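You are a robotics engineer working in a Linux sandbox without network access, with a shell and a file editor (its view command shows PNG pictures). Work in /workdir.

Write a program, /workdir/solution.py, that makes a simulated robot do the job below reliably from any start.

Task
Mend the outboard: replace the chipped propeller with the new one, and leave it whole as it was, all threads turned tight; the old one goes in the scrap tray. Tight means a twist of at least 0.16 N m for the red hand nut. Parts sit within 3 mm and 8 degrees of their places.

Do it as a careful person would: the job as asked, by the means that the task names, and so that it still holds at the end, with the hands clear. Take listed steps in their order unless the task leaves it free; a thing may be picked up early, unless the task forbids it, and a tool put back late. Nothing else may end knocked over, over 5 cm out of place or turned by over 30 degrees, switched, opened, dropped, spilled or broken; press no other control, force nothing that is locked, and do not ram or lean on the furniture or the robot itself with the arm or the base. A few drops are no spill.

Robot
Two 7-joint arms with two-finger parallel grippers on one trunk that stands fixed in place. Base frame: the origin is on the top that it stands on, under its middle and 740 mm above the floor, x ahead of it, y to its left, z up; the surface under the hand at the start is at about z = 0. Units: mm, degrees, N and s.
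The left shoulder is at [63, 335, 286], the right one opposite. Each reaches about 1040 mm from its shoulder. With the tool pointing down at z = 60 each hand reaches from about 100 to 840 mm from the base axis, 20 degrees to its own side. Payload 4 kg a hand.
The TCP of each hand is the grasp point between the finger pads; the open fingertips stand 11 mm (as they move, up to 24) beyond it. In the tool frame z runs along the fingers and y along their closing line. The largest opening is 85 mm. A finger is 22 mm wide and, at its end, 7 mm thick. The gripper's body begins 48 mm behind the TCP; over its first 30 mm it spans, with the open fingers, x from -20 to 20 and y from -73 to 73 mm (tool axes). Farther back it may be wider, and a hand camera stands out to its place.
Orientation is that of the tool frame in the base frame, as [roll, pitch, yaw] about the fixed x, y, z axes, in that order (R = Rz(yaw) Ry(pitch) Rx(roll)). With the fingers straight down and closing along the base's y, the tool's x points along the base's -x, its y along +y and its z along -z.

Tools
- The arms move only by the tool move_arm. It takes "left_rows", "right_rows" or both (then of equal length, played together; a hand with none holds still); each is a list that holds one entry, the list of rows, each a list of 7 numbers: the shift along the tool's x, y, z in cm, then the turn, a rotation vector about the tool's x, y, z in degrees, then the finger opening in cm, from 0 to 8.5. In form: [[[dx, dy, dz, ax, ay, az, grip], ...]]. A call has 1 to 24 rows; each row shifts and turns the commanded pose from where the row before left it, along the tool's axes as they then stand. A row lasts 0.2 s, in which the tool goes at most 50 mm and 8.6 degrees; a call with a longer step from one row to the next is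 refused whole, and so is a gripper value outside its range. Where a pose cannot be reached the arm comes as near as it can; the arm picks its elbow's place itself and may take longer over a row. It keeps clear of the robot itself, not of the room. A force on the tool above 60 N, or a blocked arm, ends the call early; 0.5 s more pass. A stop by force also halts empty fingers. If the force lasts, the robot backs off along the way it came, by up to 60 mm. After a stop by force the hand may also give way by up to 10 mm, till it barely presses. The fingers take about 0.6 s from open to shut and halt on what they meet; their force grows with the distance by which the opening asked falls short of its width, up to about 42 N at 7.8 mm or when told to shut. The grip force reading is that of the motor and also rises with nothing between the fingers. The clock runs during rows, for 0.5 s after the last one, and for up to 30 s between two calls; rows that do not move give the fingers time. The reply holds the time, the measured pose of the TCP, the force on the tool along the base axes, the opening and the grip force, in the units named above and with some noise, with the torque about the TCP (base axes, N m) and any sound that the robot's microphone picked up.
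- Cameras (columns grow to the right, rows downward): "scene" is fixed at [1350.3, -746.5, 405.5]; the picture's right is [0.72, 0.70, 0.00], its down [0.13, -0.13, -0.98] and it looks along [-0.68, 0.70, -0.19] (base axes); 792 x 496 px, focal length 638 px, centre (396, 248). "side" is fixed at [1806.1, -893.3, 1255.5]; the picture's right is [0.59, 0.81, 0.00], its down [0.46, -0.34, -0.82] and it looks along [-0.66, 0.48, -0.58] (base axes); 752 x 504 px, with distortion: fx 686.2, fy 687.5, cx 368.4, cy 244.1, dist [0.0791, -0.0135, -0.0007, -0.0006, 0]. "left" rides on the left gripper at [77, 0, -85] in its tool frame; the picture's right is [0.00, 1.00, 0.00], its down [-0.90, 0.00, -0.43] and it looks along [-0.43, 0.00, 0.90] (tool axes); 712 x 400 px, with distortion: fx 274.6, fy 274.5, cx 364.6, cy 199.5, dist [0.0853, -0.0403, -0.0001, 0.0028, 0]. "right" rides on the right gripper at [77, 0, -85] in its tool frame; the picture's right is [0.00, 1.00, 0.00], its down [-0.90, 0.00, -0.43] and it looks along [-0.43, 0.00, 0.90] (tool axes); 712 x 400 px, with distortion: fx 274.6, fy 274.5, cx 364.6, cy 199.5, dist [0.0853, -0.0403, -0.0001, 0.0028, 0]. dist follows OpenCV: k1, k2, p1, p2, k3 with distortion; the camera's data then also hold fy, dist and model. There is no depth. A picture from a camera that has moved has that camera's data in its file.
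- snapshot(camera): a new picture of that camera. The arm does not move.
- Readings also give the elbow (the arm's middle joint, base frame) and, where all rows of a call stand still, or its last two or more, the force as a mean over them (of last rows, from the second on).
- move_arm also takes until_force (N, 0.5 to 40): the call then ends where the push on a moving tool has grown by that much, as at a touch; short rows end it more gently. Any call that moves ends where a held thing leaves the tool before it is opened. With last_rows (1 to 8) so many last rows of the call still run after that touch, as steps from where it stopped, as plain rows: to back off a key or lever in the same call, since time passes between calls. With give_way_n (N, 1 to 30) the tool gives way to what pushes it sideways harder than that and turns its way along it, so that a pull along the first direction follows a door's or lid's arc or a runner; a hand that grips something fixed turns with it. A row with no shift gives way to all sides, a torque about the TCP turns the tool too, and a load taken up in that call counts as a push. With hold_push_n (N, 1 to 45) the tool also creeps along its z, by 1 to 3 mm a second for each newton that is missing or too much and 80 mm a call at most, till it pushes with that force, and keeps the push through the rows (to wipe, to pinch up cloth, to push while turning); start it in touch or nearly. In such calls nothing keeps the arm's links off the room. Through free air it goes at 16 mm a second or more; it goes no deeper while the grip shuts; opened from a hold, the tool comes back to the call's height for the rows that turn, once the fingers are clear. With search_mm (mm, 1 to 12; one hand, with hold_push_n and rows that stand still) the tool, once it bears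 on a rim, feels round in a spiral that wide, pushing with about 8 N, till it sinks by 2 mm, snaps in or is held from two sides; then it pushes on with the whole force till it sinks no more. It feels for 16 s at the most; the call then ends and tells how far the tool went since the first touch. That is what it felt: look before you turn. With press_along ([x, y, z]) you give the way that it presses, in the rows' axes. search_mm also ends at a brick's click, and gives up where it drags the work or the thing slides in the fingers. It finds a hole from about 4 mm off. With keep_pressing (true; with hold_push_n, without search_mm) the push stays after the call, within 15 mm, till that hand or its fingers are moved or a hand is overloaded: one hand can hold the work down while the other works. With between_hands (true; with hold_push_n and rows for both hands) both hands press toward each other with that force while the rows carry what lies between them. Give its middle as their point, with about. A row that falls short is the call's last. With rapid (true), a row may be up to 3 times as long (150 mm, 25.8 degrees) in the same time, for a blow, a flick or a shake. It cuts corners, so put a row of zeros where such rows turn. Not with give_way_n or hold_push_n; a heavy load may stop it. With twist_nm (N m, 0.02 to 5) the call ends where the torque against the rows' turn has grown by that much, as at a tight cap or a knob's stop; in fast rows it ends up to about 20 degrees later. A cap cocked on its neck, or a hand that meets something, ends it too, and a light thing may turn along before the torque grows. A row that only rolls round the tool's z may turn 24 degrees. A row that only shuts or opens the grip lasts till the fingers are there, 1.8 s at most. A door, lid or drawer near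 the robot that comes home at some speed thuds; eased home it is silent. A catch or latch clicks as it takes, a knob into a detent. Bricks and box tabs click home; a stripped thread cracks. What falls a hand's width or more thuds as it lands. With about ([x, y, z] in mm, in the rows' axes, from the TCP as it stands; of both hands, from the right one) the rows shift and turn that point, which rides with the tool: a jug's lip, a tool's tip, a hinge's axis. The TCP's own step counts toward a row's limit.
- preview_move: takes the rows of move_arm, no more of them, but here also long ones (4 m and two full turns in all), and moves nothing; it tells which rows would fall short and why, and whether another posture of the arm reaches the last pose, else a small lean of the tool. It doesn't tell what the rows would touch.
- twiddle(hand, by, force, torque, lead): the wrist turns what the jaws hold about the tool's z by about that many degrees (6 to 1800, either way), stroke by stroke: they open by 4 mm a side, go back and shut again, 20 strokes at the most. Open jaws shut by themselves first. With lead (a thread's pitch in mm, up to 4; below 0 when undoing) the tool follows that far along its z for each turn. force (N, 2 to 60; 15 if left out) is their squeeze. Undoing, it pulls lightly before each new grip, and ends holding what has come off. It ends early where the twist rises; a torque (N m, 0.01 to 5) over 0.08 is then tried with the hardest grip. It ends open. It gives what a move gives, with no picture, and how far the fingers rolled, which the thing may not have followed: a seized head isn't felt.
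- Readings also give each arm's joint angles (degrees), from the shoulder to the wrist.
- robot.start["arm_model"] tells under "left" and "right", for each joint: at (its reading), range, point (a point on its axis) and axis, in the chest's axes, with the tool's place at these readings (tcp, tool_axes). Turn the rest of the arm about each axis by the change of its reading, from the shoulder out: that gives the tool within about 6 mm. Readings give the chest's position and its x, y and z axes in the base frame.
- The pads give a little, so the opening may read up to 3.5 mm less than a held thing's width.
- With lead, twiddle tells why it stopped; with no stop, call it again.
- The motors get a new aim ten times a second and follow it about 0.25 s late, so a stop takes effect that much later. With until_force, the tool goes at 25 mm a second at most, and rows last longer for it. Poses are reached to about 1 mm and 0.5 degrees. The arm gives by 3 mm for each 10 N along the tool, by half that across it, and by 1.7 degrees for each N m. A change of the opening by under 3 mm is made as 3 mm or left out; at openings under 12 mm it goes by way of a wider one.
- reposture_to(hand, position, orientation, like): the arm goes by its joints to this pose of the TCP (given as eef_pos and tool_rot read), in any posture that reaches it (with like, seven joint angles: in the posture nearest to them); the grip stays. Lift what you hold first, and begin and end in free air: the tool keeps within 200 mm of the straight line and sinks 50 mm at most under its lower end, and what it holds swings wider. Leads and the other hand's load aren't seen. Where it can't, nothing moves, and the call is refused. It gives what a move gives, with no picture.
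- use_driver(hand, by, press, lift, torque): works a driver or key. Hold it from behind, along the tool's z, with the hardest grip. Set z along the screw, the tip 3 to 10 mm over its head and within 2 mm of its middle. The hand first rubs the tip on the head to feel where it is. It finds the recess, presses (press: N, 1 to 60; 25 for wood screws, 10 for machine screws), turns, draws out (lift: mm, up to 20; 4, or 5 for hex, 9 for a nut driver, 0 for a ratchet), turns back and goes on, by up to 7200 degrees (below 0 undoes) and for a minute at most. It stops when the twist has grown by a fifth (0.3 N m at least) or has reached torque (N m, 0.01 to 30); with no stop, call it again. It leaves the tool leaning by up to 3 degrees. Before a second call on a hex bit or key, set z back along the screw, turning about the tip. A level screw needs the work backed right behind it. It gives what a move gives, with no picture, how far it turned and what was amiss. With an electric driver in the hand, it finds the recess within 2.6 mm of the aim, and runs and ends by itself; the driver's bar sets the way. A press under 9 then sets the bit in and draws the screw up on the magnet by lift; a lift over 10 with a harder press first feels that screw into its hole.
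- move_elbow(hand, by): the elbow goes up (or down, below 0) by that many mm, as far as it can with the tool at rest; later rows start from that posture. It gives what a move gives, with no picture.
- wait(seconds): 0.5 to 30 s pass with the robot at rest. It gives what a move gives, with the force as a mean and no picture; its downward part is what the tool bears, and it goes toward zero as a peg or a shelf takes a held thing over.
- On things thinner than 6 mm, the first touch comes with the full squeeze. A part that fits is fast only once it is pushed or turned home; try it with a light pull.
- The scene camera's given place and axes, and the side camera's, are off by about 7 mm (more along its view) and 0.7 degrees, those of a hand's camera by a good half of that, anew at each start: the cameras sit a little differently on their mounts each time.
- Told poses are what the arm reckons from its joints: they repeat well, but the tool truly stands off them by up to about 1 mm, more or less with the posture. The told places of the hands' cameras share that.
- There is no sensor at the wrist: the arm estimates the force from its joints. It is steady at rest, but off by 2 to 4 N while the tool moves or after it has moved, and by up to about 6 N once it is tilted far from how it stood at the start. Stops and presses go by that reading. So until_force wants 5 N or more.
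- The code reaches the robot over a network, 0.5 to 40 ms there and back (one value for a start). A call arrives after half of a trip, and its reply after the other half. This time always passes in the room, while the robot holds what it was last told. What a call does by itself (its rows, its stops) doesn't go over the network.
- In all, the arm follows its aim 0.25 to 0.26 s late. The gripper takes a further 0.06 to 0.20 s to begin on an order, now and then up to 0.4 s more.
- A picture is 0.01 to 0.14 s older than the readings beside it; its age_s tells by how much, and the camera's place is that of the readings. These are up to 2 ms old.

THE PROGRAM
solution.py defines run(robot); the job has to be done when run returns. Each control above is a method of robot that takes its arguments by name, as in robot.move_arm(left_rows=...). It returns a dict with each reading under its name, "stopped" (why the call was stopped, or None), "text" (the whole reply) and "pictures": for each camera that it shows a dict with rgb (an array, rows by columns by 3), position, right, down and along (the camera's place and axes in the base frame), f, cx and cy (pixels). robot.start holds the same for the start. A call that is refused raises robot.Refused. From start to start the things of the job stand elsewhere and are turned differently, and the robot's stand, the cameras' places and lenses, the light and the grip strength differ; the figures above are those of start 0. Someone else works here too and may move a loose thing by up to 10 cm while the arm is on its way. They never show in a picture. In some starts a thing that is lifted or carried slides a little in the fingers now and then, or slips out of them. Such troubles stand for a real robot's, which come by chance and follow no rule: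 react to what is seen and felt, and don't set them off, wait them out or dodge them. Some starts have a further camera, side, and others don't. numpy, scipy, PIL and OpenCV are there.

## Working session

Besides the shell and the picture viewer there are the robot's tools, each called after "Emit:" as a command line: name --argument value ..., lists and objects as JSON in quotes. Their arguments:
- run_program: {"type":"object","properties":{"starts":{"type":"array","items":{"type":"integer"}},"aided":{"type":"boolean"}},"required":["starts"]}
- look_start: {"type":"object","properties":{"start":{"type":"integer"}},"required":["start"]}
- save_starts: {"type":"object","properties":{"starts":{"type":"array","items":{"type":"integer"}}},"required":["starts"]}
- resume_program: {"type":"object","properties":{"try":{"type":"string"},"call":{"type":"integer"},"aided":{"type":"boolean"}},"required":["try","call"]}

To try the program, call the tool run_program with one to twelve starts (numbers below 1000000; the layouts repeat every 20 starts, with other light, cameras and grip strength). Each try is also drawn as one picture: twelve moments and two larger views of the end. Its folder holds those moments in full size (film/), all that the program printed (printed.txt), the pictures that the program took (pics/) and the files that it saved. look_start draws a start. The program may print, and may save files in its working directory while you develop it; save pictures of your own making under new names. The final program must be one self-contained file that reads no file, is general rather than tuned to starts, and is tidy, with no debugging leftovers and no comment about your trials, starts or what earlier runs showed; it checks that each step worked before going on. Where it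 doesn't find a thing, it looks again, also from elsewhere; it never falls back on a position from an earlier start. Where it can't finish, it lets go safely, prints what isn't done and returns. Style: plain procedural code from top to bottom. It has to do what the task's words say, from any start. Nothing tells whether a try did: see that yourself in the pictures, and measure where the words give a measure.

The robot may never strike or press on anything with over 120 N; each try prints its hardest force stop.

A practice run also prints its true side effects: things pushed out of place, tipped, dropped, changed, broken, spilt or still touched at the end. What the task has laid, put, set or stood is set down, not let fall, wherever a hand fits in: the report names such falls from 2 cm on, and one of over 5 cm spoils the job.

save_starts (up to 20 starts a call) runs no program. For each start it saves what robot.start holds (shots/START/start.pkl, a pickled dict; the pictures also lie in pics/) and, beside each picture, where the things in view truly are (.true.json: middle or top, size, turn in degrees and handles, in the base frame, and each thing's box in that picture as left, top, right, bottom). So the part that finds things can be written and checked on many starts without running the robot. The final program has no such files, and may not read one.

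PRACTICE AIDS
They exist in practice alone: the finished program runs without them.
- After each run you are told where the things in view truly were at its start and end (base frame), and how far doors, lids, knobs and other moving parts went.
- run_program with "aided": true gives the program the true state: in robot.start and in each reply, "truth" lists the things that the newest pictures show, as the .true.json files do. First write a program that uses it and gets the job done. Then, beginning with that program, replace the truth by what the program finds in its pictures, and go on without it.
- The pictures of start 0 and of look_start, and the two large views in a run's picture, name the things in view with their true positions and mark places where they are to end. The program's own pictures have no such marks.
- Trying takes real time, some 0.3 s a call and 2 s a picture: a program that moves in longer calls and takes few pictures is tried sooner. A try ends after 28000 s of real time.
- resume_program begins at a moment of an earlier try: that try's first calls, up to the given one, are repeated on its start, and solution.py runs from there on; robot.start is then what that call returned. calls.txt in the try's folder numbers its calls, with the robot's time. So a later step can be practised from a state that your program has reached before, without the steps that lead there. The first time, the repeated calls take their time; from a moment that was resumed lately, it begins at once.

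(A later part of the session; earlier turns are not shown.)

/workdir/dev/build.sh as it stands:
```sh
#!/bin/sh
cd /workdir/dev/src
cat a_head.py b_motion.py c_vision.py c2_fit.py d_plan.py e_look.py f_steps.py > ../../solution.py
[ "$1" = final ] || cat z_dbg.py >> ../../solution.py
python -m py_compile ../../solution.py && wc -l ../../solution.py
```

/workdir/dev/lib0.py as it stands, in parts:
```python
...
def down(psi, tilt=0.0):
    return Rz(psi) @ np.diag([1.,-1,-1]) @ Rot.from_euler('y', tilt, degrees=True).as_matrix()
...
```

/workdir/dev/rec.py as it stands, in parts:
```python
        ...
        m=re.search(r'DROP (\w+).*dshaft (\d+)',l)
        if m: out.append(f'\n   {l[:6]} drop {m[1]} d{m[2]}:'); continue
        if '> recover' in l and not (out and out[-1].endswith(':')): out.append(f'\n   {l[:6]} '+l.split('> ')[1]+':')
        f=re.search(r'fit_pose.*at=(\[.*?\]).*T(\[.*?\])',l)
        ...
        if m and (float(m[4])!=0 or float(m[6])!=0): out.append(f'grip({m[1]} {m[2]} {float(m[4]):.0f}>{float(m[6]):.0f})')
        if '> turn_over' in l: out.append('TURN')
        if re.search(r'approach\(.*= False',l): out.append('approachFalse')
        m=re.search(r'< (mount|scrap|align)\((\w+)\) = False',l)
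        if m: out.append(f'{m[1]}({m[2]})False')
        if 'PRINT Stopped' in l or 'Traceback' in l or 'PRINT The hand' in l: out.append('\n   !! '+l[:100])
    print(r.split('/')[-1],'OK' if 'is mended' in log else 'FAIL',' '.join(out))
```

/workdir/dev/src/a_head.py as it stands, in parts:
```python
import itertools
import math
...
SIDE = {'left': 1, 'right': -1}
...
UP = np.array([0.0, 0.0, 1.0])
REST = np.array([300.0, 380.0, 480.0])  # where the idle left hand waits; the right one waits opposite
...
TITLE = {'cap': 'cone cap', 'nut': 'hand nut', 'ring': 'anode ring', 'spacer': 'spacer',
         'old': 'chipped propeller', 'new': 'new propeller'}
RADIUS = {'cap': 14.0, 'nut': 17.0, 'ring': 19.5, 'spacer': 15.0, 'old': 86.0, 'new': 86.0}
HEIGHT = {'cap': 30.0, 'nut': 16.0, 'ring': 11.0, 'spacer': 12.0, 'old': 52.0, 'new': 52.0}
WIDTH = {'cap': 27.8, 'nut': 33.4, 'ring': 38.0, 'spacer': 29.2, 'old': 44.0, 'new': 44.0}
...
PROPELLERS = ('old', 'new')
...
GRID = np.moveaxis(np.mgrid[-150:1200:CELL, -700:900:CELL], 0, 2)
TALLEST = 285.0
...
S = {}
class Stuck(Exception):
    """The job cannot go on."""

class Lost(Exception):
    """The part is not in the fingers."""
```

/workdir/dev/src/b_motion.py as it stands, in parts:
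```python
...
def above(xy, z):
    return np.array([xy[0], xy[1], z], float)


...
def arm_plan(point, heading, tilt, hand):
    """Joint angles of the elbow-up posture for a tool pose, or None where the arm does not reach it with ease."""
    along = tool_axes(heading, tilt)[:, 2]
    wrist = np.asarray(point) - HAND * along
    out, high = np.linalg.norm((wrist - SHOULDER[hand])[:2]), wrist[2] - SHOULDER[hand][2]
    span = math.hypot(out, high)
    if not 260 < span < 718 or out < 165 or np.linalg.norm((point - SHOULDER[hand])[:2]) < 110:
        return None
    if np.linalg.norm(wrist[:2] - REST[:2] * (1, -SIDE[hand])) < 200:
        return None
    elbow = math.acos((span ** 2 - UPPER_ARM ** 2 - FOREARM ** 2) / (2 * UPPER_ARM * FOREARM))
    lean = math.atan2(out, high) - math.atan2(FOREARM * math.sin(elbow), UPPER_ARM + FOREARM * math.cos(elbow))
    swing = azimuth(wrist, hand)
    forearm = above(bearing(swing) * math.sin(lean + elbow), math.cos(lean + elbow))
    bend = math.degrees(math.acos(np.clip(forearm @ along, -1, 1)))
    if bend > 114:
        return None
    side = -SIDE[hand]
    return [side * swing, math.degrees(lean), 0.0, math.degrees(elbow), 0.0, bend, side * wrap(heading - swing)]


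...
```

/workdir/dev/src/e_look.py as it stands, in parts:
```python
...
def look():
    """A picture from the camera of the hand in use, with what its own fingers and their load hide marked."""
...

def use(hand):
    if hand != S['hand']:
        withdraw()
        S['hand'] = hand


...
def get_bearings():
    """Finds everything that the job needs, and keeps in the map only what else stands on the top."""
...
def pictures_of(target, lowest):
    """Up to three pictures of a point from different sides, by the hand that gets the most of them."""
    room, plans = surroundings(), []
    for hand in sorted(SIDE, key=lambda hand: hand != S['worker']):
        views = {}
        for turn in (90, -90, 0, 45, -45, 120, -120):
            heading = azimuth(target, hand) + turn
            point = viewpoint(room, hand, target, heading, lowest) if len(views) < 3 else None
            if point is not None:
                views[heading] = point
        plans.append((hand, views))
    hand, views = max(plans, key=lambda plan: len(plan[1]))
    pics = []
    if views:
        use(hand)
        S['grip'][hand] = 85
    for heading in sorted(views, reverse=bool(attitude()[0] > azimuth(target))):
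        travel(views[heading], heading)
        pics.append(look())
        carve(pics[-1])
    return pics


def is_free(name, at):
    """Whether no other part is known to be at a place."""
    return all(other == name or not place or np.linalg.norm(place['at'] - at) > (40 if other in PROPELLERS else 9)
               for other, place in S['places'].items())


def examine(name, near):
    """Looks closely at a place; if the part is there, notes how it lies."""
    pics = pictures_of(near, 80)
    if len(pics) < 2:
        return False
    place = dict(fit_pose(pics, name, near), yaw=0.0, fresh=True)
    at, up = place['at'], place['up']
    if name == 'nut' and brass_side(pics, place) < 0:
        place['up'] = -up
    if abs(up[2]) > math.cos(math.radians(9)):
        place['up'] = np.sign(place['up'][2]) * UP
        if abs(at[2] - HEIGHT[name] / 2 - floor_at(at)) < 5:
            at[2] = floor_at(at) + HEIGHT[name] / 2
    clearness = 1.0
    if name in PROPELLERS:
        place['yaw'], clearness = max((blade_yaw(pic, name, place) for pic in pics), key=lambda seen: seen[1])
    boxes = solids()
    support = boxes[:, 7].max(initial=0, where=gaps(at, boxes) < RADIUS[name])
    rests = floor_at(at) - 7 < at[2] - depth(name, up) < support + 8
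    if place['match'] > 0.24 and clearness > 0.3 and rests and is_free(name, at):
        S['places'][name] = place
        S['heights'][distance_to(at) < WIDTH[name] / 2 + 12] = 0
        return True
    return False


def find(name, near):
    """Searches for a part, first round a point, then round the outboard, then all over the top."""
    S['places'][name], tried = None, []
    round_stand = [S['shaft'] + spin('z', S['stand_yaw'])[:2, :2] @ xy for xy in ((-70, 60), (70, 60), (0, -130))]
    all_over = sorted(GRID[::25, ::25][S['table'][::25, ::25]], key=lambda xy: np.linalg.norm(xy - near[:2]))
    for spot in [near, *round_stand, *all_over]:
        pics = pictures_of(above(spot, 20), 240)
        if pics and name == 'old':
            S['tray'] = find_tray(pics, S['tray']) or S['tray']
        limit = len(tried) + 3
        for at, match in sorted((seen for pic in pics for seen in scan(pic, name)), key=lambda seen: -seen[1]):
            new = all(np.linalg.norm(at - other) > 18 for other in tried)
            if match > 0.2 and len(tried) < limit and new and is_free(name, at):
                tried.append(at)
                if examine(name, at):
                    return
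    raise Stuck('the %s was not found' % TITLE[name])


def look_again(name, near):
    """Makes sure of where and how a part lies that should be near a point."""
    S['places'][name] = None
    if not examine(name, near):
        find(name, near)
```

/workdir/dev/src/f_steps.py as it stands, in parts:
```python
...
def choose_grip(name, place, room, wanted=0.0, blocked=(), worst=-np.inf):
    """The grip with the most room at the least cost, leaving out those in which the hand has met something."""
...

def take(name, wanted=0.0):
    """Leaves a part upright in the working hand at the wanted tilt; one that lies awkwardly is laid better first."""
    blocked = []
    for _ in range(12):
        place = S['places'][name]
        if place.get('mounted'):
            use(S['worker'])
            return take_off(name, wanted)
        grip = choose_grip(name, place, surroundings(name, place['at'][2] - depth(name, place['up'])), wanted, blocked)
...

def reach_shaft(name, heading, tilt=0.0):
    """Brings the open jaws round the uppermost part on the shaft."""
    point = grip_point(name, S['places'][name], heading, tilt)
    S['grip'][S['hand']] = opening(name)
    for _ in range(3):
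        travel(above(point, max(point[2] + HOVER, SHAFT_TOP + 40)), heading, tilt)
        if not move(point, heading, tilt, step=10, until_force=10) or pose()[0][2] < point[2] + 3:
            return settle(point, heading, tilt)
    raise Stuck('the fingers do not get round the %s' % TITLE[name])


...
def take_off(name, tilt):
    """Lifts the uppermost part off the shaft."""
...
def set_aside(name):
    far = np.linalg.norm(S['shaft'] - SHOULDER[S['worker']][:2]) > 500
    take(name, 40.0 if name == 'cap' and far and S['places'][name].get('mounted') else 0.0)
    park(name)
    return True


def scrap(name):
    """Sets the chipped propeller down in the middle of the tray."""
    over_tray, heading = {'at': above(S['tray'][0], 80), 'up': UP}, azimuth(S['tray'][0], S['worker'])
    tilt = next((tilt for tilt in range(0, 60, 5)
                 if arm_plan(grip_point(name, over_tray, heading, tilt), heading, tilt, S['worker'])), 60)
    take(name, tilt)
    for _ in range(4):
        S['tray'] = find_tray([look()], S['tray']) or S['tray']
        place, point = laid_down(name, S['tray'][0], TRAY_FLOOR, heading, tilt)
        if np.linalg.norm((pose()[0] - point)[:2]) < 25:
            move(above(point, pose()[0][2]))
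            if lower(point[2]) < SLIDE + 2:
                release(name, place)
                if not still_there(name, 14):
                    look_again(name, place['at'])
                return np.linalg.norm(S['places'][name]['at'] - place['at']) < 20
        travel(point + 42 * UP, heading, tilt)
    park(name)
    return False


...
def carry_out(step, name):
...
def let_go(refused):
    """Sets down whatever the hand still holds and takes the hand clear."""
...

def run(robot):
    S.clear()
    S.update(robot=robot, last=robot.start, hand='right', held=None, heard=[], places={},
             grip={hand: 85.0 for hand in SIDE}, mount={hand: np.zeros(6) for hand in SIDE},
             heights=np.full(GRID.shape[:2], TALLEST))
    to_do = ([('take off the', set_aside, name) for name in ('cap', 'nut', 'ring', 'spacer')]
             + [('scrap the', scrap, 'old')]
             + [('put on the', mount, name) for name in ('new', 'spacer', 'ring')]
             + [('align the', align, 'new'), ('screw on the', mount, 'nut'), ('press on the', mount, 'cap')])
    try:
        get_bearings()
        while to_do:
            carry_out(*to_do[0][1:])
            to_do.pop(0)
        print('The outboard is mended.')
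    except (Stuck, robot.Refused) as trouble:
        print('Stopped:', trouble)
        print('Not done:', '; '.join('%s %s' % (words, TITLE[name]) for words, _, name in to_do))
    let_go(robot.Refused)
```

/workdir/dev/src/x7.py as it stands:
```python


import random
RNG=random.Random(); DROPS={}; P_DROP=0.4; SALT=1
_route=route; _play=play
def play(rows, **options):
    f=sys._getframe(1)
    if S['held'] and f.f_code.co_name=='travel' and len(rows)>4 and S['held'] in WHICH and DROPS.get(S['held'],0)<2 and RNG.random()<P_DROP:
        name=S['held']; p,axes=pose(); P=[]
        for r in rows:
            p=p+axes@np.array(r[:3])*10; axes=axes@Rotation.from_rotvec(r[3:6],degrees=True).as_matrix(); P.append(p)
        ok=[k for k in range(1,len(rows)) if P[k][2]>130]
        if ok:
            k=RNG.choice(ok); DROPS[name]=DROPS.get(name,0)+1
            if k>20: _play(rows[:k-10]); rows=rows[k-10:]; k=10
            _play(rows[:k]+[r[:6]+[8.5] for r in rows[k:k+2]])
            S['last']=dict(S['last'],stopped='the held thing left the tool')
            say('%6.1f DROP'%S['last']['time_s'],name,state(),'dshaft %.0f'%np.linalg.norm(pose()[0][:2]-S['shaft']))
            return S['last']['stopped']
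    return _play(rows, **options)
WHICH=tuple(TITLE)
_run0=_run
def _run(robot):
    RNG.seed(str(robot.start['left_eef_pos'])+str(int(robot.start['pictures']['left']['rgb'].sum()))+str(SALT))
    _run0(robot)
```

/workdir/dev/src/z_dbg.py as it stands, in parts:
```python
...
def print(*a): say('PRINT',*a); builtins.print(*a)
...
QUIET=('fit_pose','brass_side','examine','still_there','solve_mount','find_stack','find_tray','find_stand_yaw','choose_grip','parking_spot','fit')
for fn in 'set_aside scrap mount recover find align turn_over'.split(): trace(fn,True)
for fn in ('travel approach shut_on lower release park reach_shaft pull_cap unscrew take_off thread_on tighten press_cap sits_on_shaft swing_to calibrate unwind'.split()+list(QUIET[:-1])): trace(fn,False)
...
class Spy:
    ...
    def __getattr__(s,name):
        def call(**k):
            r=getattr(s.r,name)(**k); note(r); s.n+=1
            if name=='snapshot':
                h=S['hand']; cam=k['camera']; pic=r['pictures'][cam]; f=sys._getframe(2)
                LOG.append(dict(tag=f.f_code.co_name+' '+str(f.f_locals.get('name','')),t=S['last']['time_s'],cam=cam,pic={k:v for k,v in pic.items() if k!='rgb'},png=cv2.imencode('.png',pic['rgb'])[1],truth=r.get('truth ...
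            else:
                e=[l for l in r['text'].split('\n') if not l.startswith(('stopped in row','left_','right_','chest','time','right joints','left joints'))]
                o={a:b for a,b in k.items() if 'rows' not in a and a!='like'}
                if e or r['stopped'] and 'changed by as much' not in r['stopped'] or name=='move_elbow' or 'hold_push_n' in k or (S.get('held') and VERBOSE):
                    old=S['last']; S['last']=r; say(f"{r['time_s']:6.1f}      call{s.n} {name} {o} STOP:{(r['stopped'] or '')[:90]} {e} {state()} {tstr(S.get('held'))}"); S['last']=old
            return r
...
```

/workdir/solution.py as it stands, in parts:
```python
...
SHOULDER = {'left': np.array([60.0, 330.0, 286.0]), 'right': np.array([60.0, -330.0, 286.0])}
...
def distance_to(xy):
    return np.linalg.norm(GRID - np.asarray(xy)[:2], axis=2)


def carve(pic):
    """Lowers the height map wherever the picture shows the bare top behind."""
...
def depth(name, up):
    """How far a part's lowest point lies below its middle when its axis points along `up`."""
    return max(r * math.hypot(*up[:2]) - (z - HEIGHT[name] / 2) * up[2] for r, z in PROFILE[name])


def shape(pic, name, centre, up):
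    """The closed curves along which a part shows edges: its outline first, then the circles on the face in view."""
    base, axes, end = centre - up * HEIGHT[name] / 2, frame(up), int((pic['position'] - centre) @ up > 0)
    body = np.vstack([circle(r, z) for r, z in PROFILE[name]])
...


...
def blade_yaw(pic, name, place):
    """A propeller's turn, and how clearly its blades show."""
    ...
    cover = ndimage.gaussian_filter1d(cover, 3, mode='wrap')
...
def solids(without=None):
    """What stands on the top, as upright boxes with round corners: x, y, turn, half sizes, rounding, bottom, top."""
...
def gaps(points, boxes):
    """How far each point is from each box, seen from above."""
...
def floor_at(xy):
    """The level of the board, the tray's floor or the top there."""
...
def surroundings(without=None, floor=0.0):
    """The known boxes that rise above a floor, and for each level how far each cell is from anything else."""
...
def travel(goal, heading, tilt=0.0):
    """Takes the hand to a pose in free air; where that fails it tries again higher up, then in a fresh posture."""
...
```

```bash
cd /workdir; python - <<'EOF'
p='dev/src/a_head.py'; s=open(p).read()
s=s.replace('''class Lost(Exception):''','''class Hidden(Stuck):
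    """A loose part is not seen, or no hand gets at it."""


class Lost(Exception):''')
open(p,'w').write(s)

p='dev/src/b_motion.py'; s=open(p).read()
s=s.replace("    if np.linalg.norm(wrist[:2] - REST[:2] * (1, -SIDE[hand])) < 200:","    if min(point[0], wrist[0]) < 0 or np.linalg.norm(wrist[:2] - REST[:2] * (1, -SIDE[hand])) < 200:")
open(p,'w').write(s)

p='dev/src/e_look.py'; s=open(p).read()
s=s.replace('''        travel(views[heading], heading)
        pics.append(look())
        carve(pics[-1])
''','''        with contextlib.suppress(Stuck):
            travel(views[heading], heading)
            pics.append(look())
            carve(pics[-1])
''')
a=s.index("    if abs(up[2]) > math.cos(math.radians(9)):"); b=s.index("def find(name, near):")
s=s[:a]+'''    if abs(up[2]) > math.cos(math.radians(9)):
        place['up'] = np.sign(place['up'][2]) * UP
    raised = at[2] - depth(name, place['up']) - floor_at(at)
    at[2] -= raised * (raised < 5)
    clearness = 1.0
    if name in PROPELLERS:
        place['yaw'], clearness = max((blade_yaw(pic, name, place) for pic in pics), key=lambda seen: seen[1])
    boxes = solids()
    support = boxes[:, 7].max(initial=0, where=gaps(at, boxes) < RADIUS[name])
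    if place['match'] > 0.19 and clearness > 0.3 and -16 < raised < support - floor_at(at) + 10 and is_free(name, at):
        S['places'][name] = place
        S['heights'][distance_to(at) < WIDTH[name] / 2 + 12] = 0
        return True
    return False


'''+s[b:]
s=s.replace("            if match > 0.2 and len(tried) < limit","            if match > 0.18 and len(tried) < limit")
s=s.replace("raise Stuck('the %s was not found' % TITLE[name])","raise Hidden('the %s was not found' % TITLE[name])")
open(p,'w').write(s)
p='dev/src/a_head.py'; s=open(p).read()
s=s.replace("import itertools","import contextlib\nimport itertools")
open(p,'w').write(s)

p='dev/src/f_steps.py'; s=open(p).read()
a=s.index("def take(name"); b=s.index("        use(hand)\n        if not approach")
s=s[:a]+'''def room_round(name):
    place = S['places'][name]
    return surroundings(name, place['at'][2] - depth(name, place['up']))


def make_room(name):
    """Sets aside a loose part that keeps the hands from this one."""
    at = S['places'][name]['at']
    for other, place in S['places'].items():
        loose = place and other not in (name, 'old') and not place.get('mounted')
        if loose and np.linalg.norm(place['at'] - at) < RADIUS[other] + 50:
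            if choose_grip(other, place, room_round(other)):
                carry_out(set_aside, other)
                return look_again(name, at)
    raise Hidden('no hand gets at the %s' % TITLE[name])


def take(name, wanted=0.0):
    """Leaves a part upright in the working hand at the wanted tilt; one that lies awkwardly is laid better first."""
    blocked = []
    for _ in range(12):
        place = S['places'][name]
        if place.get('mounted'):
            use(S['worker'])
            return take_off(name, wanted)
        grip = choose_grip(name, place, room_round(name), wanted, blocked)
        if grip is None:
            make_room(name)
            continue
        hand, heading, tilt, gap, end = grip
'''+s[b:]
s=s.replace('''def scrap(name):''','''def fetch(name):
    """Looks afresh for a part that the outboard may have covered, and sets it down in the open."""
    place = S['places'][name]
    look_again(name, place['at'] if place else above(S['shaft'], HEIGHT[name] / 2))
    return set_aside(name)


def scrap(name):''')
a=s.index("def run(robot):")
s=s[:a]+'''def plan(stack, hidden):
    """The steps of the job with this stack on the shaft; hidden parts are fetched once the shaft is bare."""
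    return ([('scrap the', scrap, name) if name == 'old' else ('take off the', set_aside, name) for name in stack]
            + [('fetch the', fetch, name) for name in hidden]
            + [('put on the', mount, name) for name in ('new', 'spacer', 'ring')]
            + [('align the', align, 'new'), ('screw on the', mount, 'nut'), ('press on the', mount, 'cap')])


def run(robot):
    S.clear()
    S.update(robot=robot, last=robot.start, hand='right', held=None, heard=[], places={},
             grip={hand: 85.0 for hand in SIDE}, mount={hand: np.zeros(6) for hand in SIDE},
             heights=np.full(GRID.shape[:2], TALLEST))
    hidden = []
    to_do = plan(('cap', 'nut', 'ring', 'spacer', 'old'), hidden)
    try:
        get_bearings()
        while to_do:
            _, step, name = to_do[0]
            try:
                carry_out(step, name)
                to_do.pop(0)
            except Hidden:
                stack = [other for other, place in S['places'].items() if place and place.get('mounted')]
                if name in hidden or not stack:
                    raise
                hidden.append(name)
                to_do = plan(stack, hidden)
        print('The outboard is mended.')
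    except (Stuck, robot.Refused) as trouble:
        print('Stopped:', trouble)
        print('Not done:', '; '.join('%s %s' % (words, TITLE[name]) for words, _, name in to_do))
    let_go(robot.Refused)
'''
open(p,'w').write(s)
p='dev/src/z_dbg.py'; s=open(p).read()
s=s.replace("'set_aside scrap mount recover find align turn_over'","'set_aside scrap mount recover find align turn_over fetch make_room'")
open(p,'w').write(s)
p='dev/rec.py'; s=open(p).read()
s=s.replace("""        if '> turn_over' in l: out.append('TURN')""","""        if '> turn_over' in l: out.append('TURN')
        if '> make_room' in l: out.append('ROOM')
        if '> fetch' in l: out.append('FETCH')
        if re.search(r'< (find|make_room)\\(.*EXC Hidden',l): out.append('HIDDEN')
        if re.search(r'< travel\\(.*EXC Stuck',l): out.append('travelStuck')
        if 'force' in l and 'STOP:stopped' in l: out.append('FORCE@'+l[:6].strip())""")
s=s.replace("if m: out.append(f'\\n   {l[:6]} drop {m[1]} d{m[2]}:'); continue","if m: out.append(f'\\n   {l[:6]} drop {m[1]} d{m[2]}:'); err=0; continue")
open(p,'w').write(s)
EOF
sh dev/build.sh; sed -i 's/SALT=1/SALT=1/' dev/src/x7.py; cat dev/src/x7.py >> solution.py; grep -rh "STOP:stopped" runs/02[79]*/log.txt | sed 's/.*STOP://' | cut -c1-70 | sed 's/row [0-9]*//' | sort | uniq -c
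```

```text
1516 ../../solution.py
      1 stopped in  (left hand): it sank and bears again, or is held from
      1 stopped in  (left hand): the held thing left the tool; the comma
      3 stopped in  (left hand): the torque grew by the amount asked; th
      1 stopped in  (left hand): the torque grew by the amount asked; the
      2 stopped in  (right hand): it sank and bears again, or is held fro
      3 stopped in  (right hand): the held thing left the tool; the comma
      3 stopped in  (right hand): the torque grew by the amount asked; t
```

```bash
cd /workdir; python - <<'EOF'
p='dev/src/f_steps.py'; s=open(p).read()
a=s.index("def fetch(name"); b=s.index("def scrap(name")
s=s[:a]+s[b:]
s=s.replace("('fetch the', fetch, name)","('fetch the', set_aside, name)")
s=s.replace('''    blocked = []
    for _ in range(12):
''','''    blocked = []
    if S['places'][name] is None:
        find(name, S['shaft'])
    for _ in range(12):
''')
s=s.replace('''    far = np.linalg.norm(S['shaft'] - SHOULDER[S['worker']][:2]) > 500
    take(name, 40.0 if name == 'cap' and far and S['places'][name].get('mounted') else 0.0)
''','''    far = np.linalg.norm(S['shaft'] - SHOULDER[S['worker']][:2]) > 500
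    take(name, 40.0 if name == 'cap' and far and name in stack() else 0.0)
''')
s=s.replace('''def reach_shaft(''','''def stack():
    """The parts that are on the shaft, from the top down."""
    return [name for name in TITLE if (S['places'][name] or {}).get('mounted')]


def reach_shaft(''')
s=s.replace('''                stack = [other for other, place in S['places'].items() if place and place.get('mounted')]
                if name in hidden or not stack:
''','''                if name in hidden or not stack():
''').replace("to_do = plan(stack, hidden)","to_do = plan(stack(), hidden)")
s=s.replace('''def plan(stack, hidden):
    """The steps of the job with this stack on the shaft; hidden parts are fetched once the shaft is bare."""
    return ([('scrap the', scrap, name) if name == 'old' else ('take off the', set_aside, name) for name in stack]''','''def plan(mounted, hidden):
    """The steps of the job with these parts on the shaft; hidden parts are fetched once the shaft is bare."""
    return ([('scrap the', scrap, name) if name == 'old' else ('take off the', set_aside, name) for name in mounted]''')
s=s.replace('''        loose = place and other not in (name, 'old') and not place.get('mounted')
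''','''        loose = place and other not in (name, 'old', *stack())
''')
s=s.replace('''        if place.get('mounted'):
            use(S['worker'])''','''        if name in stack():
            use(S['worker'])''')
open(p,'w').write(s)
p='dev/src/z_dbg.py'; s=open(p).read()
s=s.replace(" fetch make_room"," make_room")
open(p,'w').write(s)
EOF
sh dev/build.sh; cat dev/src/x7.py >> solution.py
```

```text
1515 ../../solution.py
```

Emit:
run_program --starts '[60,61,64,71,78,79,80,81]' --aided true

```text
start 60: the program ran to its end; ended at 1975 s after 904 calls; force stops 64, the hardest at 95 N; side effects: prop spacer on the floor; picture: runs/030_start60/film.png
truly, at the start (base frame, mm): new propeller middle [406.0, -156.0, 26.0], turned 26.0 degrees; brass spacer middle [550.0, 30.0, 176.0], turned 0.0 degrees; zinc anode ring middle [550.0, 30.0, 188.0], turned 0.0 degrees; red hand nut middle [550.0, 30.0, 201.0], turned 0.0 degrees; black cone cap middle [550.0, 30.0, 225.0], turned 0.0 degrees; chipped propeller middle [554.0, 16.0, 144.0], turned 0.0 degrees; scrap tray top [825.0, -54.0, 4.0], turned -31.0 degrees; gear oil bottle middle [370.0, 410.0, 96.0], turned 0.0 degrees; peg basket middle [190.0, -230.0, 20.0], turned -9.0 degrees
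truly, at the end (base frame, mm): 
Stopped: row 1 steps farther than a row can; nothing moved
Not done: fetch the spacer; put on the new propeller; put on the spacer; put on the anode ring; align the new propeller; screw on the hand nut; press on the cone cap
The hand could not be taken clear: row 1 steps farther than a row can; nothing moved

start 61: the program ran to its end; ended at 1379 s after 692 calls; force stops 0; side effects: prop worn was dropped, not set down; prop spacer was dropped, not set down; prop new was dropped, not set down; picture: runs/030_start61/film.png
truly, at the start (base frame, mm): new propeller middle [501.0, 402.0, 26.0], turned 45.0 degrees; brass spacer middle [330.0, 150.0, 176.0], turned -90.0 degrees; zinc anode ring middle [330.0, 150.0, 188.0], turned -90.0 degrees; red hand nut middle [330.0, 150.0, 201.0], turned -90.0 degrees; black cone cap middle [330.0, 150.0, 225.0], turned -90.0 degrees; chipped propeller middle [316.0, 146.0, 144.0], turned -90.0 degrees; scrap tray top [300.0, -108.0, 4.0], turned -83.0 degrees; leaflet middle [649.0, -117.0, 133.0], turned -88.0 degrees; scrap tray middle [300.0, -108.0, 15.0], turned -83.0 degrees
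truly, at the end (base frame, mm): new propeller middle [317.0, 146.0, 144.0], turned -90.0 degrees; brass spacer middle [330.0, 150.0, 176.0], turned -151.0 degrees; zinc anode ring middle [330.0, 150.0, 188.0], turned -140.0 degrees; red hand nut middle [330.0, 150.0, 201.0], turned -75.0 degrees; black cone cap middle [330.0, 150.0, 225.0], turned 113.0 degrees; chipped propeller middle [305.0, -149.0, 30.0], turned -18.0 degrees; scrap tray top [302.0, -129.0, 4.0], turned -87.0 degrees
The outboard is mended.

start 64: the program ran to its end; ended at 1290 s after 584 calls; force stops 4, the hardest at 75 N; side effects: prop nut on the floor; picture: runs/030_start64/film.png
truly, at the start (base frame, mm): new propeller middle [247.0, 571.0, 26.0], turned -144.0 degrees; brass spacer middle [230.0, 250.0, 176.0], turned -90.0 degrees; zinc anode ring middle [230.0, 250.0, 188.0], turned -90.0 degrees; red hand nut middle [230.0, 250.0, 201.0], turned -90.0 degrees; black cone cap middle [230.0, 250.0, 225.0], turned -90.0 degrees; chipped propeller middle [216.0, 246.0, 144.0], turned -90.0 degrees; scrap tray top [231.0, 9.0, 4.0], turned -94.0 degrees; leaflet middle [545.0, -116.0, 133.0], turned -86.0 degrees; gear oil bottle middle [610.0, 430.0, 96.0], turned -90.0 degrees
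truly, at the end (base frame, mm): new propeller middle [247.0, 571.0, 26.0], turned -144.0 degrees; brass spacer middle [480.0, 381.0, 6.0], turned -97.0 degrees; zinc anode ring middle [410.0, 440.0, 6.0], turned -56.0 degrees; red hand nut middle [-1207.0, 1442.0, -723.0], turned 153.0 degrees; black cone cap middle [255.0, 481.0, 13.0], turned 37.0 degrees; chipped propeller middle [220.0, 18.0, 30.0], turned -137.0 degrees; scrap tray top [231.0, 9.0, 4.0], turned -94.0 degrees
Stopped: row 1 steps farther than a row can; nothing moved
Not done: fetch the hand nut; put on the new propeller; put on the spacer; put on the anode ring; align the new propeller; screw on the hand nut; press on the cone cap

start 71: the program ran to its end; ended at 1142 s after 568 calls; force stops 0; side effects: prop new was dropped, not set down; prop anode was dropped, not set down; picture: runs/030_start71/film.png
truly, at the start (base frame, mm): new propeller middle [228.0, 7.0, 26.0], turned -61.0 degrees; brass spacer middle [600.0, -20.0, 176.0], turned 0.0 degrees; zinc anode ring middle [600.0, -20.0, 188.0], turned 0.0 degrees; red hand nut middle [600.0, -20.0, 201.0], turned 0.0 degrees; black cone cap middle [600.0, -20.0, 225.0], turned 0.0 degrees; chipped propeller middle [604.0, -34.0, 144.0], turned 0.0 degrees; scrap tray top [934.0, -86.0, 4.0], turned 33.0 degrees; gear oil bottle middle [420.0, 360.0, 96.0], turned 0.0 degrees; peg basket middle [240.0, -280.0, 20.0], turned -9.0 degrees; marine grease tub middle [300.0, 340.0, 40.0], turned 0.0 degrees
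truly, at the end (base frame, mm): new propeller middle [604.0, -34.0, 144.0], turned -1.0 degrees; brass spacer middle [600.0, -21.0, 176.0], turned 0.0 degrees; zinc anode ring middle [600.0, -20.0, 188.0], turned 46.0 degrees; red hand nut middle [600.0, -20.0, 201.0], turned 29.0 degrees; black cone cap middle [600.0, -20.0, 225.0], turned 8.0 degrees; chipped propeller middle [934.0, -102.0, 30.0], turned 1.0 degrees; scrap tray top [934.0, -86.0, 4.0], turned 33.0 degrees; gear oil bottle middle [420.0, 360.0, 96.0], turned 0.0 degrees; marine grease tub middle [300.0, 340.0, 40.0], turned 0.0 degrees
The outboard is mended.

start 78: the program ran to its end; ended at 998 s after 504 calls; force stops 0; side effects: prop anode was dropped, not set down; prop spacer was dropped, not set down; picture: runs/030_start78/film.png
truly, at the start (base frame, mm): new propeller middle [367.0, 462.0, 26.0], turned 84.0 degrees; brass spacer middle [330.0, 150.0, 176.0], turned -90.0 degrees; zinc anode ring middle [330.0, 150.0, 188.0], turned -90.0 degrees; red hand nut middle [330.0, 150.0, 201.0], turned -90.0 degrees; black cone cap middle [330.0, 150.0, 225.0], turned -90.0 degrees; chipped propeller middle [316.0, 146.0, 144.0], turned -90.0 degrees; scrap tray top [275.0, -122.0, 4.0], turned -110.0 degrees; leaflet middle [610.0, -197.0, 133.0], turned -99.0 degrees
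truly, at the end (base frame, mm): new propeller middle [340.0, 141.0, 144.0], turned 29.0 degrees; brass spacer middle [331.0, 150.0, 176.0], turned 151.0 degrees; zinc anode ring middle [330.0, 150.0, 188.0], turned 158.0 degrees; red hand nut middle [330.0, 150.0, 201.0], turned 178.0 degrees; black cone cap middle [330.0, 150.0, 225.0], turned 102.0 degrees; chipped propeller middle [262.0, -121.0, 30.0], turned -109.0 degrees; scrap tray top [274.0, -122.0, 4.0], turned -110.0 degrees
The outboard is mended.

start 79: the program ran to its end; ended at 1325 s after 664 calls; force stops 0; side effects: none; picture: runs/030_start79/film.png
truly, at the start (base frame, mm): new propeller middle [398.0, 509.0, 26.0], turned -127.0 degrees; brass spacer middle [330.0, 250.0, 176.0], turned -90.0 degrees; zinc anode ring middle [330.0, 250.0, 188.0], turned -90.0 degrees; red hand nut middle [330.0, 250.0, 201.0], turned -90.0 degrees; black cone cap middle [330.0, 250.0, 225.0], turned -90.0 degrees; chipped propeller middle [316.0, 246.0, 144.0], turned -90.0 degrees; scrap tray top [239.0, -39.0, 4.0], turned -65.0 degrees; leaflet middle [671.0, 44.0, 133.0], turned -91.0 degrees
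truly, at the end (base frame, mm): 
The outboard is mended.

start 80: the program ran to its end; ended at 803 s after 422 calls; force stops 0; side effects: prop new was dropped, not set down; prop spacer was dropped, not set down; prop anode was dropped, not set down; picture: runs/030_start80/film.png
truly, at the start (base frame, mm): new propeller middle [406.0, -156.0, 26.0], turned 26.0 degrees; brass spacer middle [550.0, 30.0, 176.0], turned 0.0 degrees; zinc anode ring middle [550.0, 30.0, 188.0], turned 0.0 degrees; red hand nut middle [550.0, 30.0, 201.0], turned 0.0 degrees; black cone cap middle [550.0, 30.0, 225.0], turned 0.0 degrees; chipped propeller middle [554.0, 16.0, 144.0], turned 0.0 degrees; scrap tray top [825.0, -54.0, 4.0], turned -31.0 degrees; peg basket middle [190.0, -230.0, 20.0], turned -9.0 degrees; gear oil bottle middle [370.0, 410.0, 96.0], turned 0.0 degrees
truly, at the end (base frame, mm): new propeller middle [537.0, 33.0, 144.0], turned -119.0 degrees; brass spacer middle [550.0, 30.0, 176.0], turned 109.0 degrees; zinc anode ring middle [550.0, 29.0, 188.0], turned 22.0 degrees; red hand nut middle [550.0, 30.0, 201.0], turned -57.0 degrees; black cone cap middle [550.0, 30.0, 225.0], turned -60.0 degrees; chipped propeller middle [819.0, -69.0, 30.0], turned -26.0 degrees; scrap tray top [825.0, -54.0, 4.0], turned -31.0 degrees; gear oil bottle middle [370.0, 410.0, 96.0], turned 0.0 degrees; marine grease tub middle [250.0, 390.0, 40.0], turned 0.0 degrees
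The outboard is mended.

start 81: the program ran to its end; ended at 1038 s after 547 calls; force stops 0; side effects: none; picture: runs/030_start81/film.png
truly, at the start (base frame, mm): new propeller middle [501.0, 402.0, 26.0], turned 45.0 degrees; brass spacer middle [330.0, 150.0, 176.0], turned -90.0 degrees; zinc anode ring middle [330.0, 150.0, 188.0], turned -90.0 degrees; red hand nut middle [330.0, 150.0, 201.0], turned -90.0 degrees; black cone cap middle [330.0, 150.0, 225.0], turned -90.0 degrees; chipped propeller middle [316.0, 146.0, 144.0], turned -90.0 degrees; scrap tray top [300.0, -108.0, 4.0], turned -83.0 degrees; scrap tray middle [300.0, -108.0, 15.0], turned -83.0 degrees
truly, at the end (base frame, mm): new propeller middle [341.0, 140.0, 144.0], turned 32.0 degrees; brass spacer middle [330.0, 150.0, 176.0], turned -89.0 degrees; zinc anode ring middle [330.0, 150.0, 188.0], turned -149.0 degrees; red hand nut middle [330.0, 150.0, 201.0], turned 155.0 degrees; black cone cap middle [330.0, 150.0, 225.0], turned 64.0 degrees; chipped propeller middle [288.0, -107.0, 30.0], turned -107.0 degrees; scrap tray top [300.0, -108.0, 4.0], turned -83.0 degrees
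The outboard is mended.
```

```bash
cd /workdir; python dev/rec.py 030
```

```text
030_start60 FAIL [t0 m.45] 
    239.5 drop nut d78: [t0 m.50] FORCE@302.5 
    302.5 recover(ring): [t0 m.52] 
    355.7 recover(ring): [t0 m.53] 
    407.6 drop ring d234: [t0 m.53] 
    459.1 recover(ring): [t0 m.52] 
    529.8 drop spacer d54: no.52! FORCE@610.8 FORCE@614.0 FORCE@625.4 travelStuck FORCE@635.9 FORCE@638.4 FORCE@645.2 travelStuck no.52! no.00 no.18 no.00 FORCE@784.1 travelStuck FORCE@792.6 FORCE@794.9 FORCE@799.3 travelStuck FORCE@805.3 FORCE@817.8 travelStuck no.00 FORCE@832.8 FORCE@834.8 FORCE@841.8 travelStuck FORCE@849.1 FORCE@851.6 FORCE@861.1 travelStuck no.00 no.07 travelStuck FORCE@950.2 FORCE@952.4 FORCE@957.1 travelStuck no.07 FORCE@983.6 FORCE@987.2 FORCE@1000.0 travelStuck no.00 no.16 no.18 no.17 FORCE@1159.0 travelStuck FORCE@1169.8 FORCE@1172.0 FORCE@1178.9 travelStuck FORCE@1187.9 FORCE@1190.7 FORCE@1203.5 travelStuck no.17 travelStuck travelStuck travelStuck travelStuck no.17 HIDDEN FORCE@1356.4 no.00 no.05 no.14 no.11 no.00 no.00 FORCE@1509.5 FORCE@1513.3 FORCE@1525.5 travelStuck FORCE@1536.8 FORCE@1539.2 FORCE@1546.1 travelStuck FORCE@1553.7 FORCE@1556.1 FORCE@1567.8 travelStuck no.00 travelStuck no.00 no.00 no.00 FORCE@1707.4 FORCE@1709.4 FORCE@1719.9 travelStuck FORCE@1729.1 FORCE@1731.1 FORCE@1737.8 travelStuck FORCE@1745.0 travelStuck no.00 FORCE@1766.3 FORCE@1768.4 FORCE@1779.0 travelStuck FORCE@1789.5 FORCE@1791.5 FORCE@1798.1 travelStuck FORCE@1805.9 FORCE@1809.0 FORCE@1821.3 travelStuck no.00 no.00 no.00 FORCE@1931.3 FORCE@1936.0 FORCE@1946.0 travelStuck FORCE@1956.7 FORCE@1958.8 FORCE@1964.9 travelStuck FORCE@1971.8 FORCE@1974.2 no.00 
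   !! PRINT Stopped: row 1 steps farther than a row can; nothing moved 
   !! PRINT The hand could not be taken clear: row 1 steps farther than a row can; nothing moved
030_start61 OK [t0 m.49] 
     92.5 drop cap d191: [t0 m.49] 
    271.9 drop nut d158: [t0 m.48] 
    318.2 drop nut d193: [t0 m.42] 
    415.0 drop spacer d74: [t152 m.53] grip(spacer r 50>18) 
    503.8 drop spacer d184: [t0 m.52] 
    587.0 drop old d142: [t13 m.40] grip(old l 0>-15) 
    640.2 recover(old): [t23 m.38 ERR7] grip(old l -25>-45) 
    701.1 drop old d266: [t23 m.37] grip(old l 0>24) [t0 m.39] 
    851.1 drop new d292: [t0 m.47] 
    965.4 drop ring d290: [t0 m.53] 
   1190.1 drop cap d192: [t108 m.35] [t108 m.43] grip(cap l -45>56) [t0 m.49]
030_start64 FAIL [t0 m.48] 
     95.4 drop cap d199: [t0 m.57] 
    266.3 drop nut d57: no.00 no.00 no.00 no.00 travelStuck no.00 no.00 travelStuck HIDDEN 
    834.6 recover(spacer): no.00 FORCE@931.8 FORCE@935.5 FORCE@949.1 travelStuck no.00 no.08 no.00 travelStuck travelStuck no.17 FORCE@1283.0 no.17 
   !! PRINT Stopped: row 1 steps farther than a row can; nothing moved
030_start71 OK [t0 m.51] 
    105.1 drop cap d144: [t0 m.50] grip(cap r 20>20) [t0 m.55] 
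    205.3 drop cap d192: [t90 m.48] grip(cap r 35>-45) [t0 m.54] 
    433.7 drop nut d220: [t0 m.52] 
    501.7 drop ring d213: [t0 m.55] 
    555.2 recover(ring): [t0 m.52] 
    613.7 drop ring d226: [t0 m.54] 
    751.5 drop new d83: [t4 m.50] 
    813.5 drop new d35: [t0 m.52]
030_start78 OK no.09 [t0 m.45] 
    136.9 drop cap d186: [t108 m.43] 
    183.5 drop cap d214: [t0 m.46] 
    410.4 drop spacer d158: [t90 m.33] grip(spacer l -25>-25) 
    458.8 drop spacer d158: [t90 m.56 ERR62] 
    616.6 drop ring d277: [t0 m.51] 
    671.0 drop ring d114: [t0 m.54] approachFalse [t0 m.46]
030_start79 OK [t0 m.49] 
    212.2 drop nut d269: [t0 m.51] 
    281.6 drop ring d26: no.00 no.11 no.00 [t180 m.56] 
    487.9 drop spacer d113: [t180 m.31] ROOM [t180 m.65] 
    583.4 drop spacer d220: [t0 m.64] 
    678.7 recover(new): [t0 m.51] approachFalse [t180 m.53 ERR53] grip(ring l 35>35) FORCE@866.1 FORCE@867.1 FORCE@876.8 [t180 m.56] 
    926.0 drop ring d266: [t180 m.56] FORCE@990.2 
   1011.0 drop nut d255: [t0 m.51 ERR52] FORCE@1065.9 approachFalse [t0 m.52] FORCE@1305.3 FORCE@1312.4
030_start80 OK [t0 m.46] 
    247.5 drop ring d158: [t180 m.55] 
    313.2 drop ring d243: [t180 m.59] 
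    385.8 drop spacer d108: [t180 m.51] 
    479.9 drop new d0: [t0 m.47]
030_start81 OK [t0 m.49] 
    106.4 drop cap d191: [t108 m.39] 
    160.7 drop cap d192: [t108 m.34] [t108 m.40] grip(cap l -45>56) [t0 m.51] 
    535.4 drop new d303: [t0 m.49] 
    589.1 drop new d261: [t0 m.50] 
    728.4 drop nut d190: [t0 m.48] 
    777.7 drop nut d2: [t0 m.49]
```

```bash
cd /workdir; f() { awk -v a=$2 -v b=$3 '$1+0>=a && $1+0<=b' runs/$1/log.txt | grep -v "^ *fit\|move_elbow" | sed 's/  */ /g; s/stopped in row//; s/the commanded pose.*\[\]//' | cut -c1-${4:-230}; }; f 030_start60 296 303; echo; f 030_start60 348 356;  echo; f 030_start60 575 640
```

```text
 297.4 < take_off(ring 0.00) = None | r [550.3,30.8,260.9] [45,0] F[1.7,0.8,-1.2] Tz-0.07 gap37.5 j[35,44,-4,48,2,87,8] T[550.0,30.0,242.0] y0.0 t1
 297.4 < parking_spot(ring 0) = ([350.0, 150.0] 58.86) | T[550.0,30.0,242.0] y0.0 t1
 300.8 < travel([350.2, 150.3, 133.9] 58.86 0) = None | r [351.2,150.7,133.0] [58,0] F[0.9,-0.1,0.2] Tz0.3 gap37.5 j[56,43,-6,75,5,62,-4] T[351.0,150.0,114.0] y13.0 t0
 302.5 call143 move_arm {'until_force': 6} STOP: 1 (right hand): the held thing left the tool;  r [350.6,151.1,43.9] [58,0] F[1.8,0.8,-0.1] Tz0.04 gap19.2 j[56,50,-6,80,5,50,-4] T[349.0,150.0,6.0] y13.0 t0
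 302.5 < lower(23.89) = EXC Lost | r [350.6,151.1,43.9] [58,0] F[1.8,0.8,-0.1] Tz0.04 gap19.2 j[56,50,-6,80,5,50,-4] T[349.0,150.0,6.0] y13.0 t0
 302.5 < park(ring) = EXC Lost | r [350.6,151.1,43.9] [58,0] F[1.8,0.8,-0.1] Tz0.04 gap19.2 j[56,50,-6,80,5,50,-4] T[349.0,150.0,6.0] y13.0 t0
 302.5 < set_aside(ring) = EXC Lost | r [350.6,151.1,43.9] [58,0] F[1.8,0.8,-0.1] Tz0.04 gap19.2 j[56,50,-6,80,5,50,-4] T[349.0,150.0,6.0] y13.0 t0
 302.5 > recover(ring)

 350.0 < still_there(ring 7) = True | T[349.0,150.0,6.0] y13.0 t0
 350.8 < approach(ring 45.00 0.00 62.00) = True | r [349.7,151.2,25.0] [45,0] F[-0.6,0.9,-1.2] Tz0.06 gap62.4 j[61,52,4,81,-4,48,-11] T[349.0,150.0,6.0] y13.0 t0
 352.4 < shut_on(ring) = None | r [349.7,151.2,24.9] [45,0] F[-0.6,1.1,-0.9] Tz0.06 gap38.7 j[61,52,4,81,-4,48,-11] T[349.0,151.0,6.0] y13.0 t0
 354.2 < parking_spot(ring 0) = ([350.0, 150.0] 58.86) | T[349.0,150.0,68.0] y13.0 t1
 355.7 call166 move_arm {} STOP: 5 (right hand): the held thing left the tool;  r [350.0,150.3,134.4] [59,0] F[1.3,0.5,-1.3] Tz-0.01 gap0.0 j[60,43,2,76,-1,61,1] T[354.0,146.0,6.0] y1.0 t0
 355.7 < travel([350.1, 150.1, 135.0] 58.86 0) = EXC Lost | r [350.0,150.3,134.4] [59,0] F[1.3,0.5,-1.3] Tz-0.01 gap0.0 j[60,43,2,76,-1,61,1] T[354.0,146.0,6.0] y1.0 t0
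 355.7 < park(ring) = EXC Lost | r [350.0,150.3,134.4] [59,0] F[1.3,0.5,-1.3] Tz-0.01 gap0.0 j[60,43,2,76,-1,61,1] T[354.0,146.0,6.0] y1.0 t0
 355.7 < set_aside(ring) = EXC Lost | r [350.0,150.3,134.4] [59,0] F[1.3,0.5,-1.3] Tz-0.01 gap0.0 j[60,43,2,76,-1,61,1] T[354.0,146.0,6.0] y1.0 t0
 355.7 > recover(ring)

 578.2 < travel([550.4, -99.5, 260.0] 115.18) = None | r [550.2,-99.5,260.8] [115,0] F[0.6,0.8,0.0] Tz-0.02 gap85.2 j[18,34,-12,68,7,78,85] 
 578.2 < examine(spacer [588.3, 18.9, 26.8]) = False | T[991.0,-2335.0,-734.0] y38.0 t179
 589.0 < travel([300.0, -380.0, 480.0] -90.00) = None | r [298.6,-378.7,480.5] [-90,0] F[0.6,1.5,-0.5] Tz-0.01 gap85.2 j[6,-9,14,82,2,106,-82] 
 593.5 < travel([540.0, 170.0, 380.0] 62.59) = None | l [539.2,170.5,380.2] [63,0] F[1.4,0.5,1.5] Tz-0.12 gap85.2 j[12,28,-13,57,6,96,-85] 
 596.1 < travel([600.0, 170.0, 260.0] 17.59) = None | l [600.2,170.1,260.5] [18,0] F[0.7,1.2,1.5] Tz0.02 gap85.2 j[6,39,-22,62,14,82,-43] 
 598.7 < travel([600.0, 230.0, 260.0] -27.41) = None | l [600.3,230.5,259.4] [-28,0] F[0.1,-1.4,0.3] Tz0.0 gap85.2 j[-6,38,-32,66,20,80,4] 
 610.8 call284 move_arm {} STOP: 5 (left hand): the force on the tool passed its limit at 92 N (the readings ['stops so far: 1, the hardest at 92 N'] l [380.6,612.0,167.7] [-58,-1] F[1.1,-0.2,6.4] Tz0.07 gap86.1 j[-66,32,-37,98,22
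 611.5 call285 move_arm {} STOP: ['stops so far: 1, the hardest at 92 N'] l [380.2,611.8,198.6] [-58,-1] F[0.0,-0.4,0.5] Tz0.06 gap85.2 j[-68,27,-39,100,20,60,80] 
 614.0 call287 move_arm {} STOP: 4 (left hand): the force on the tool passed its limit at 69 N (the readings ['stops so far: 2, the hardest at 92 N'] l [379.3,611.3,169.3] [-58,-1] F[-0.4,0.1,5.7] Tz0.12 gap85.5 j[-62,29,-31,100,1
 614.7 call288 move_arm {} STOP: ['stops so far: 2, the hardest at 92 N'] l [378.8,610.8,199.6] [-58,-1] F[1.3,0.1,1.8] Tz-0.15 gap85.2 j[-64,25,-32,100,16,59,84] 
 616.5 call289 move_arm {} STOP: ['stops so far: 2, the hardest at 92 N'] l [379.1,611.1,380.7] [-58,-1] F[0.4,-1.0,1.7] Tz-0.06 gap85.2 j[-64,18,-33,74,10,90,90] 
 621.7 call290 reposture_to {'hand': 'left', 'position': [375.1741276132226, 607.6063206831647, 420.0], 'orientation': [180.0, 0.0, 41.37369631295826]} STOP: ['stops so far: 2, the hardest at 92 N'] l [375.3,608.0,420.5] [41,0] F[
 621.7 < swing_to([375.2, 607.6, 420.0] 41.37) = None | l [375.3,608.0,420.5] [41,0] F[0.3,-0.3,0.8] Tz0.01 gap85.2 j[-42,15,0,68,0,97,0] 
 621.7 < unwind() = None | l [375.3,608.0,420.5] [41,0] F[0.3,-0.3,0.8] Tz0.01 gap85.2 j[-42,15,0,68,0,97,0] 
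 625.4 call291 move_arm {} STOP: 16 (left hand): the force on the tool passed its limit at 83 N (the reading ['stops so far: 3, the hardest at 92 N'] l [386.3,608.6,168.4] [-47,0] F[-0.9,-0.1,5.4] Tz0.05 gap86.1 j[-52,27,-15,99,8,
 626.1 call292 move_arm {} STOP: ['stops so far: 3, the hardest at 92 N'] l [386.0,608.2,199.1] [-46,0] F[0.5,0.0,0.7] Tz-0.14 gap85.2 j[-52,23,-16,99,8,58,80] 
 627.9 call293 move_arm {} STOP: ['stops so far: 3, the hardest at 92 N'] l [386.1,608.0,380.1] [-46,0] F[1.6,-0.5,1.7] Tz0.01 gap85.2 j[-52,17,-16,74,4,90,83] 
 632.7 call294 reposture_to {'hand': 'left', 'position': [379.4819389062727, 602.6376546126537, 420.0], 'orientation': [180.0, 0.0, 40.47658748624036]} STOP: ['stops so far: 3, the hardest at 92 N'] l [379.3,603.4,420.1] [40,0] F[
 632.7 < swing_to([379.5, 602.6, 420.0] 40.48) = None | l [379.3,603.4,420.1] [40,0] F[0.6,0.1,0.3] Tz-0.01 gap85.2 j[-41,15,-1,68,0,97,0] 
 632.7 < unwind() = None | l [379.3,603.4,420.1] [40,0] F[0.6,0.1,0.3] Tz-0.01 gap85.2 j[-41,15,-1,68,0,97,0] 
 632.7 < travel([384.6, 614.5, 94.8] -58.13) = EXC Stuck the hand did not get through to [385. 615. 95.] | l [379.3,603.4,420.1] [40,0] F[0.6,0.1,0.3] Tz-0.01 gap85.2 j[-41,15,-1,68,0,97,0] 
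 635.9 call295 move_arm {} STOP: 12 (left hand): the force on the tool passed its limit at 68 N (the reading ['stops so far: 4, the hardest at 92 N'] l [282.6,611.0,168.3] [32,2] F[-0.2,-1.0,7.3] Tz0.07 gap85.5 j[-54,17,1,115,-5,4
 636.6 call296 move_arm {} STOP: ['stops so far: 4, the hardest at 92 N'] l [282.1,611.4,198.5] [32,2] F[0.7,-0.7,1.5] Tz-0.12 gap85.2 j[-51,13,2,114,-1,52,21] 
 638.4 call297 move_arm {} STOP: 5 (left hand): the force on the tool passed its limit at 67 N (the readings ['stops so far: 5, the hardest at 92 N'] l [277.9,609.9,168.3] [31,1] F[0.6,-0.9,6.6] Tz-0.04 gap85.5 j[-54,17,1,115,-4,4
 639.0 call298 move_arm {} STOP: ['stops so far: 5, the hardest at 92 N'] l [277.2,609.6,199.2] [31,1] F[0.1,1.1,0.9] Tz0.09 gap85.2 j[-51,13,2,114,-1,52,22] 
```

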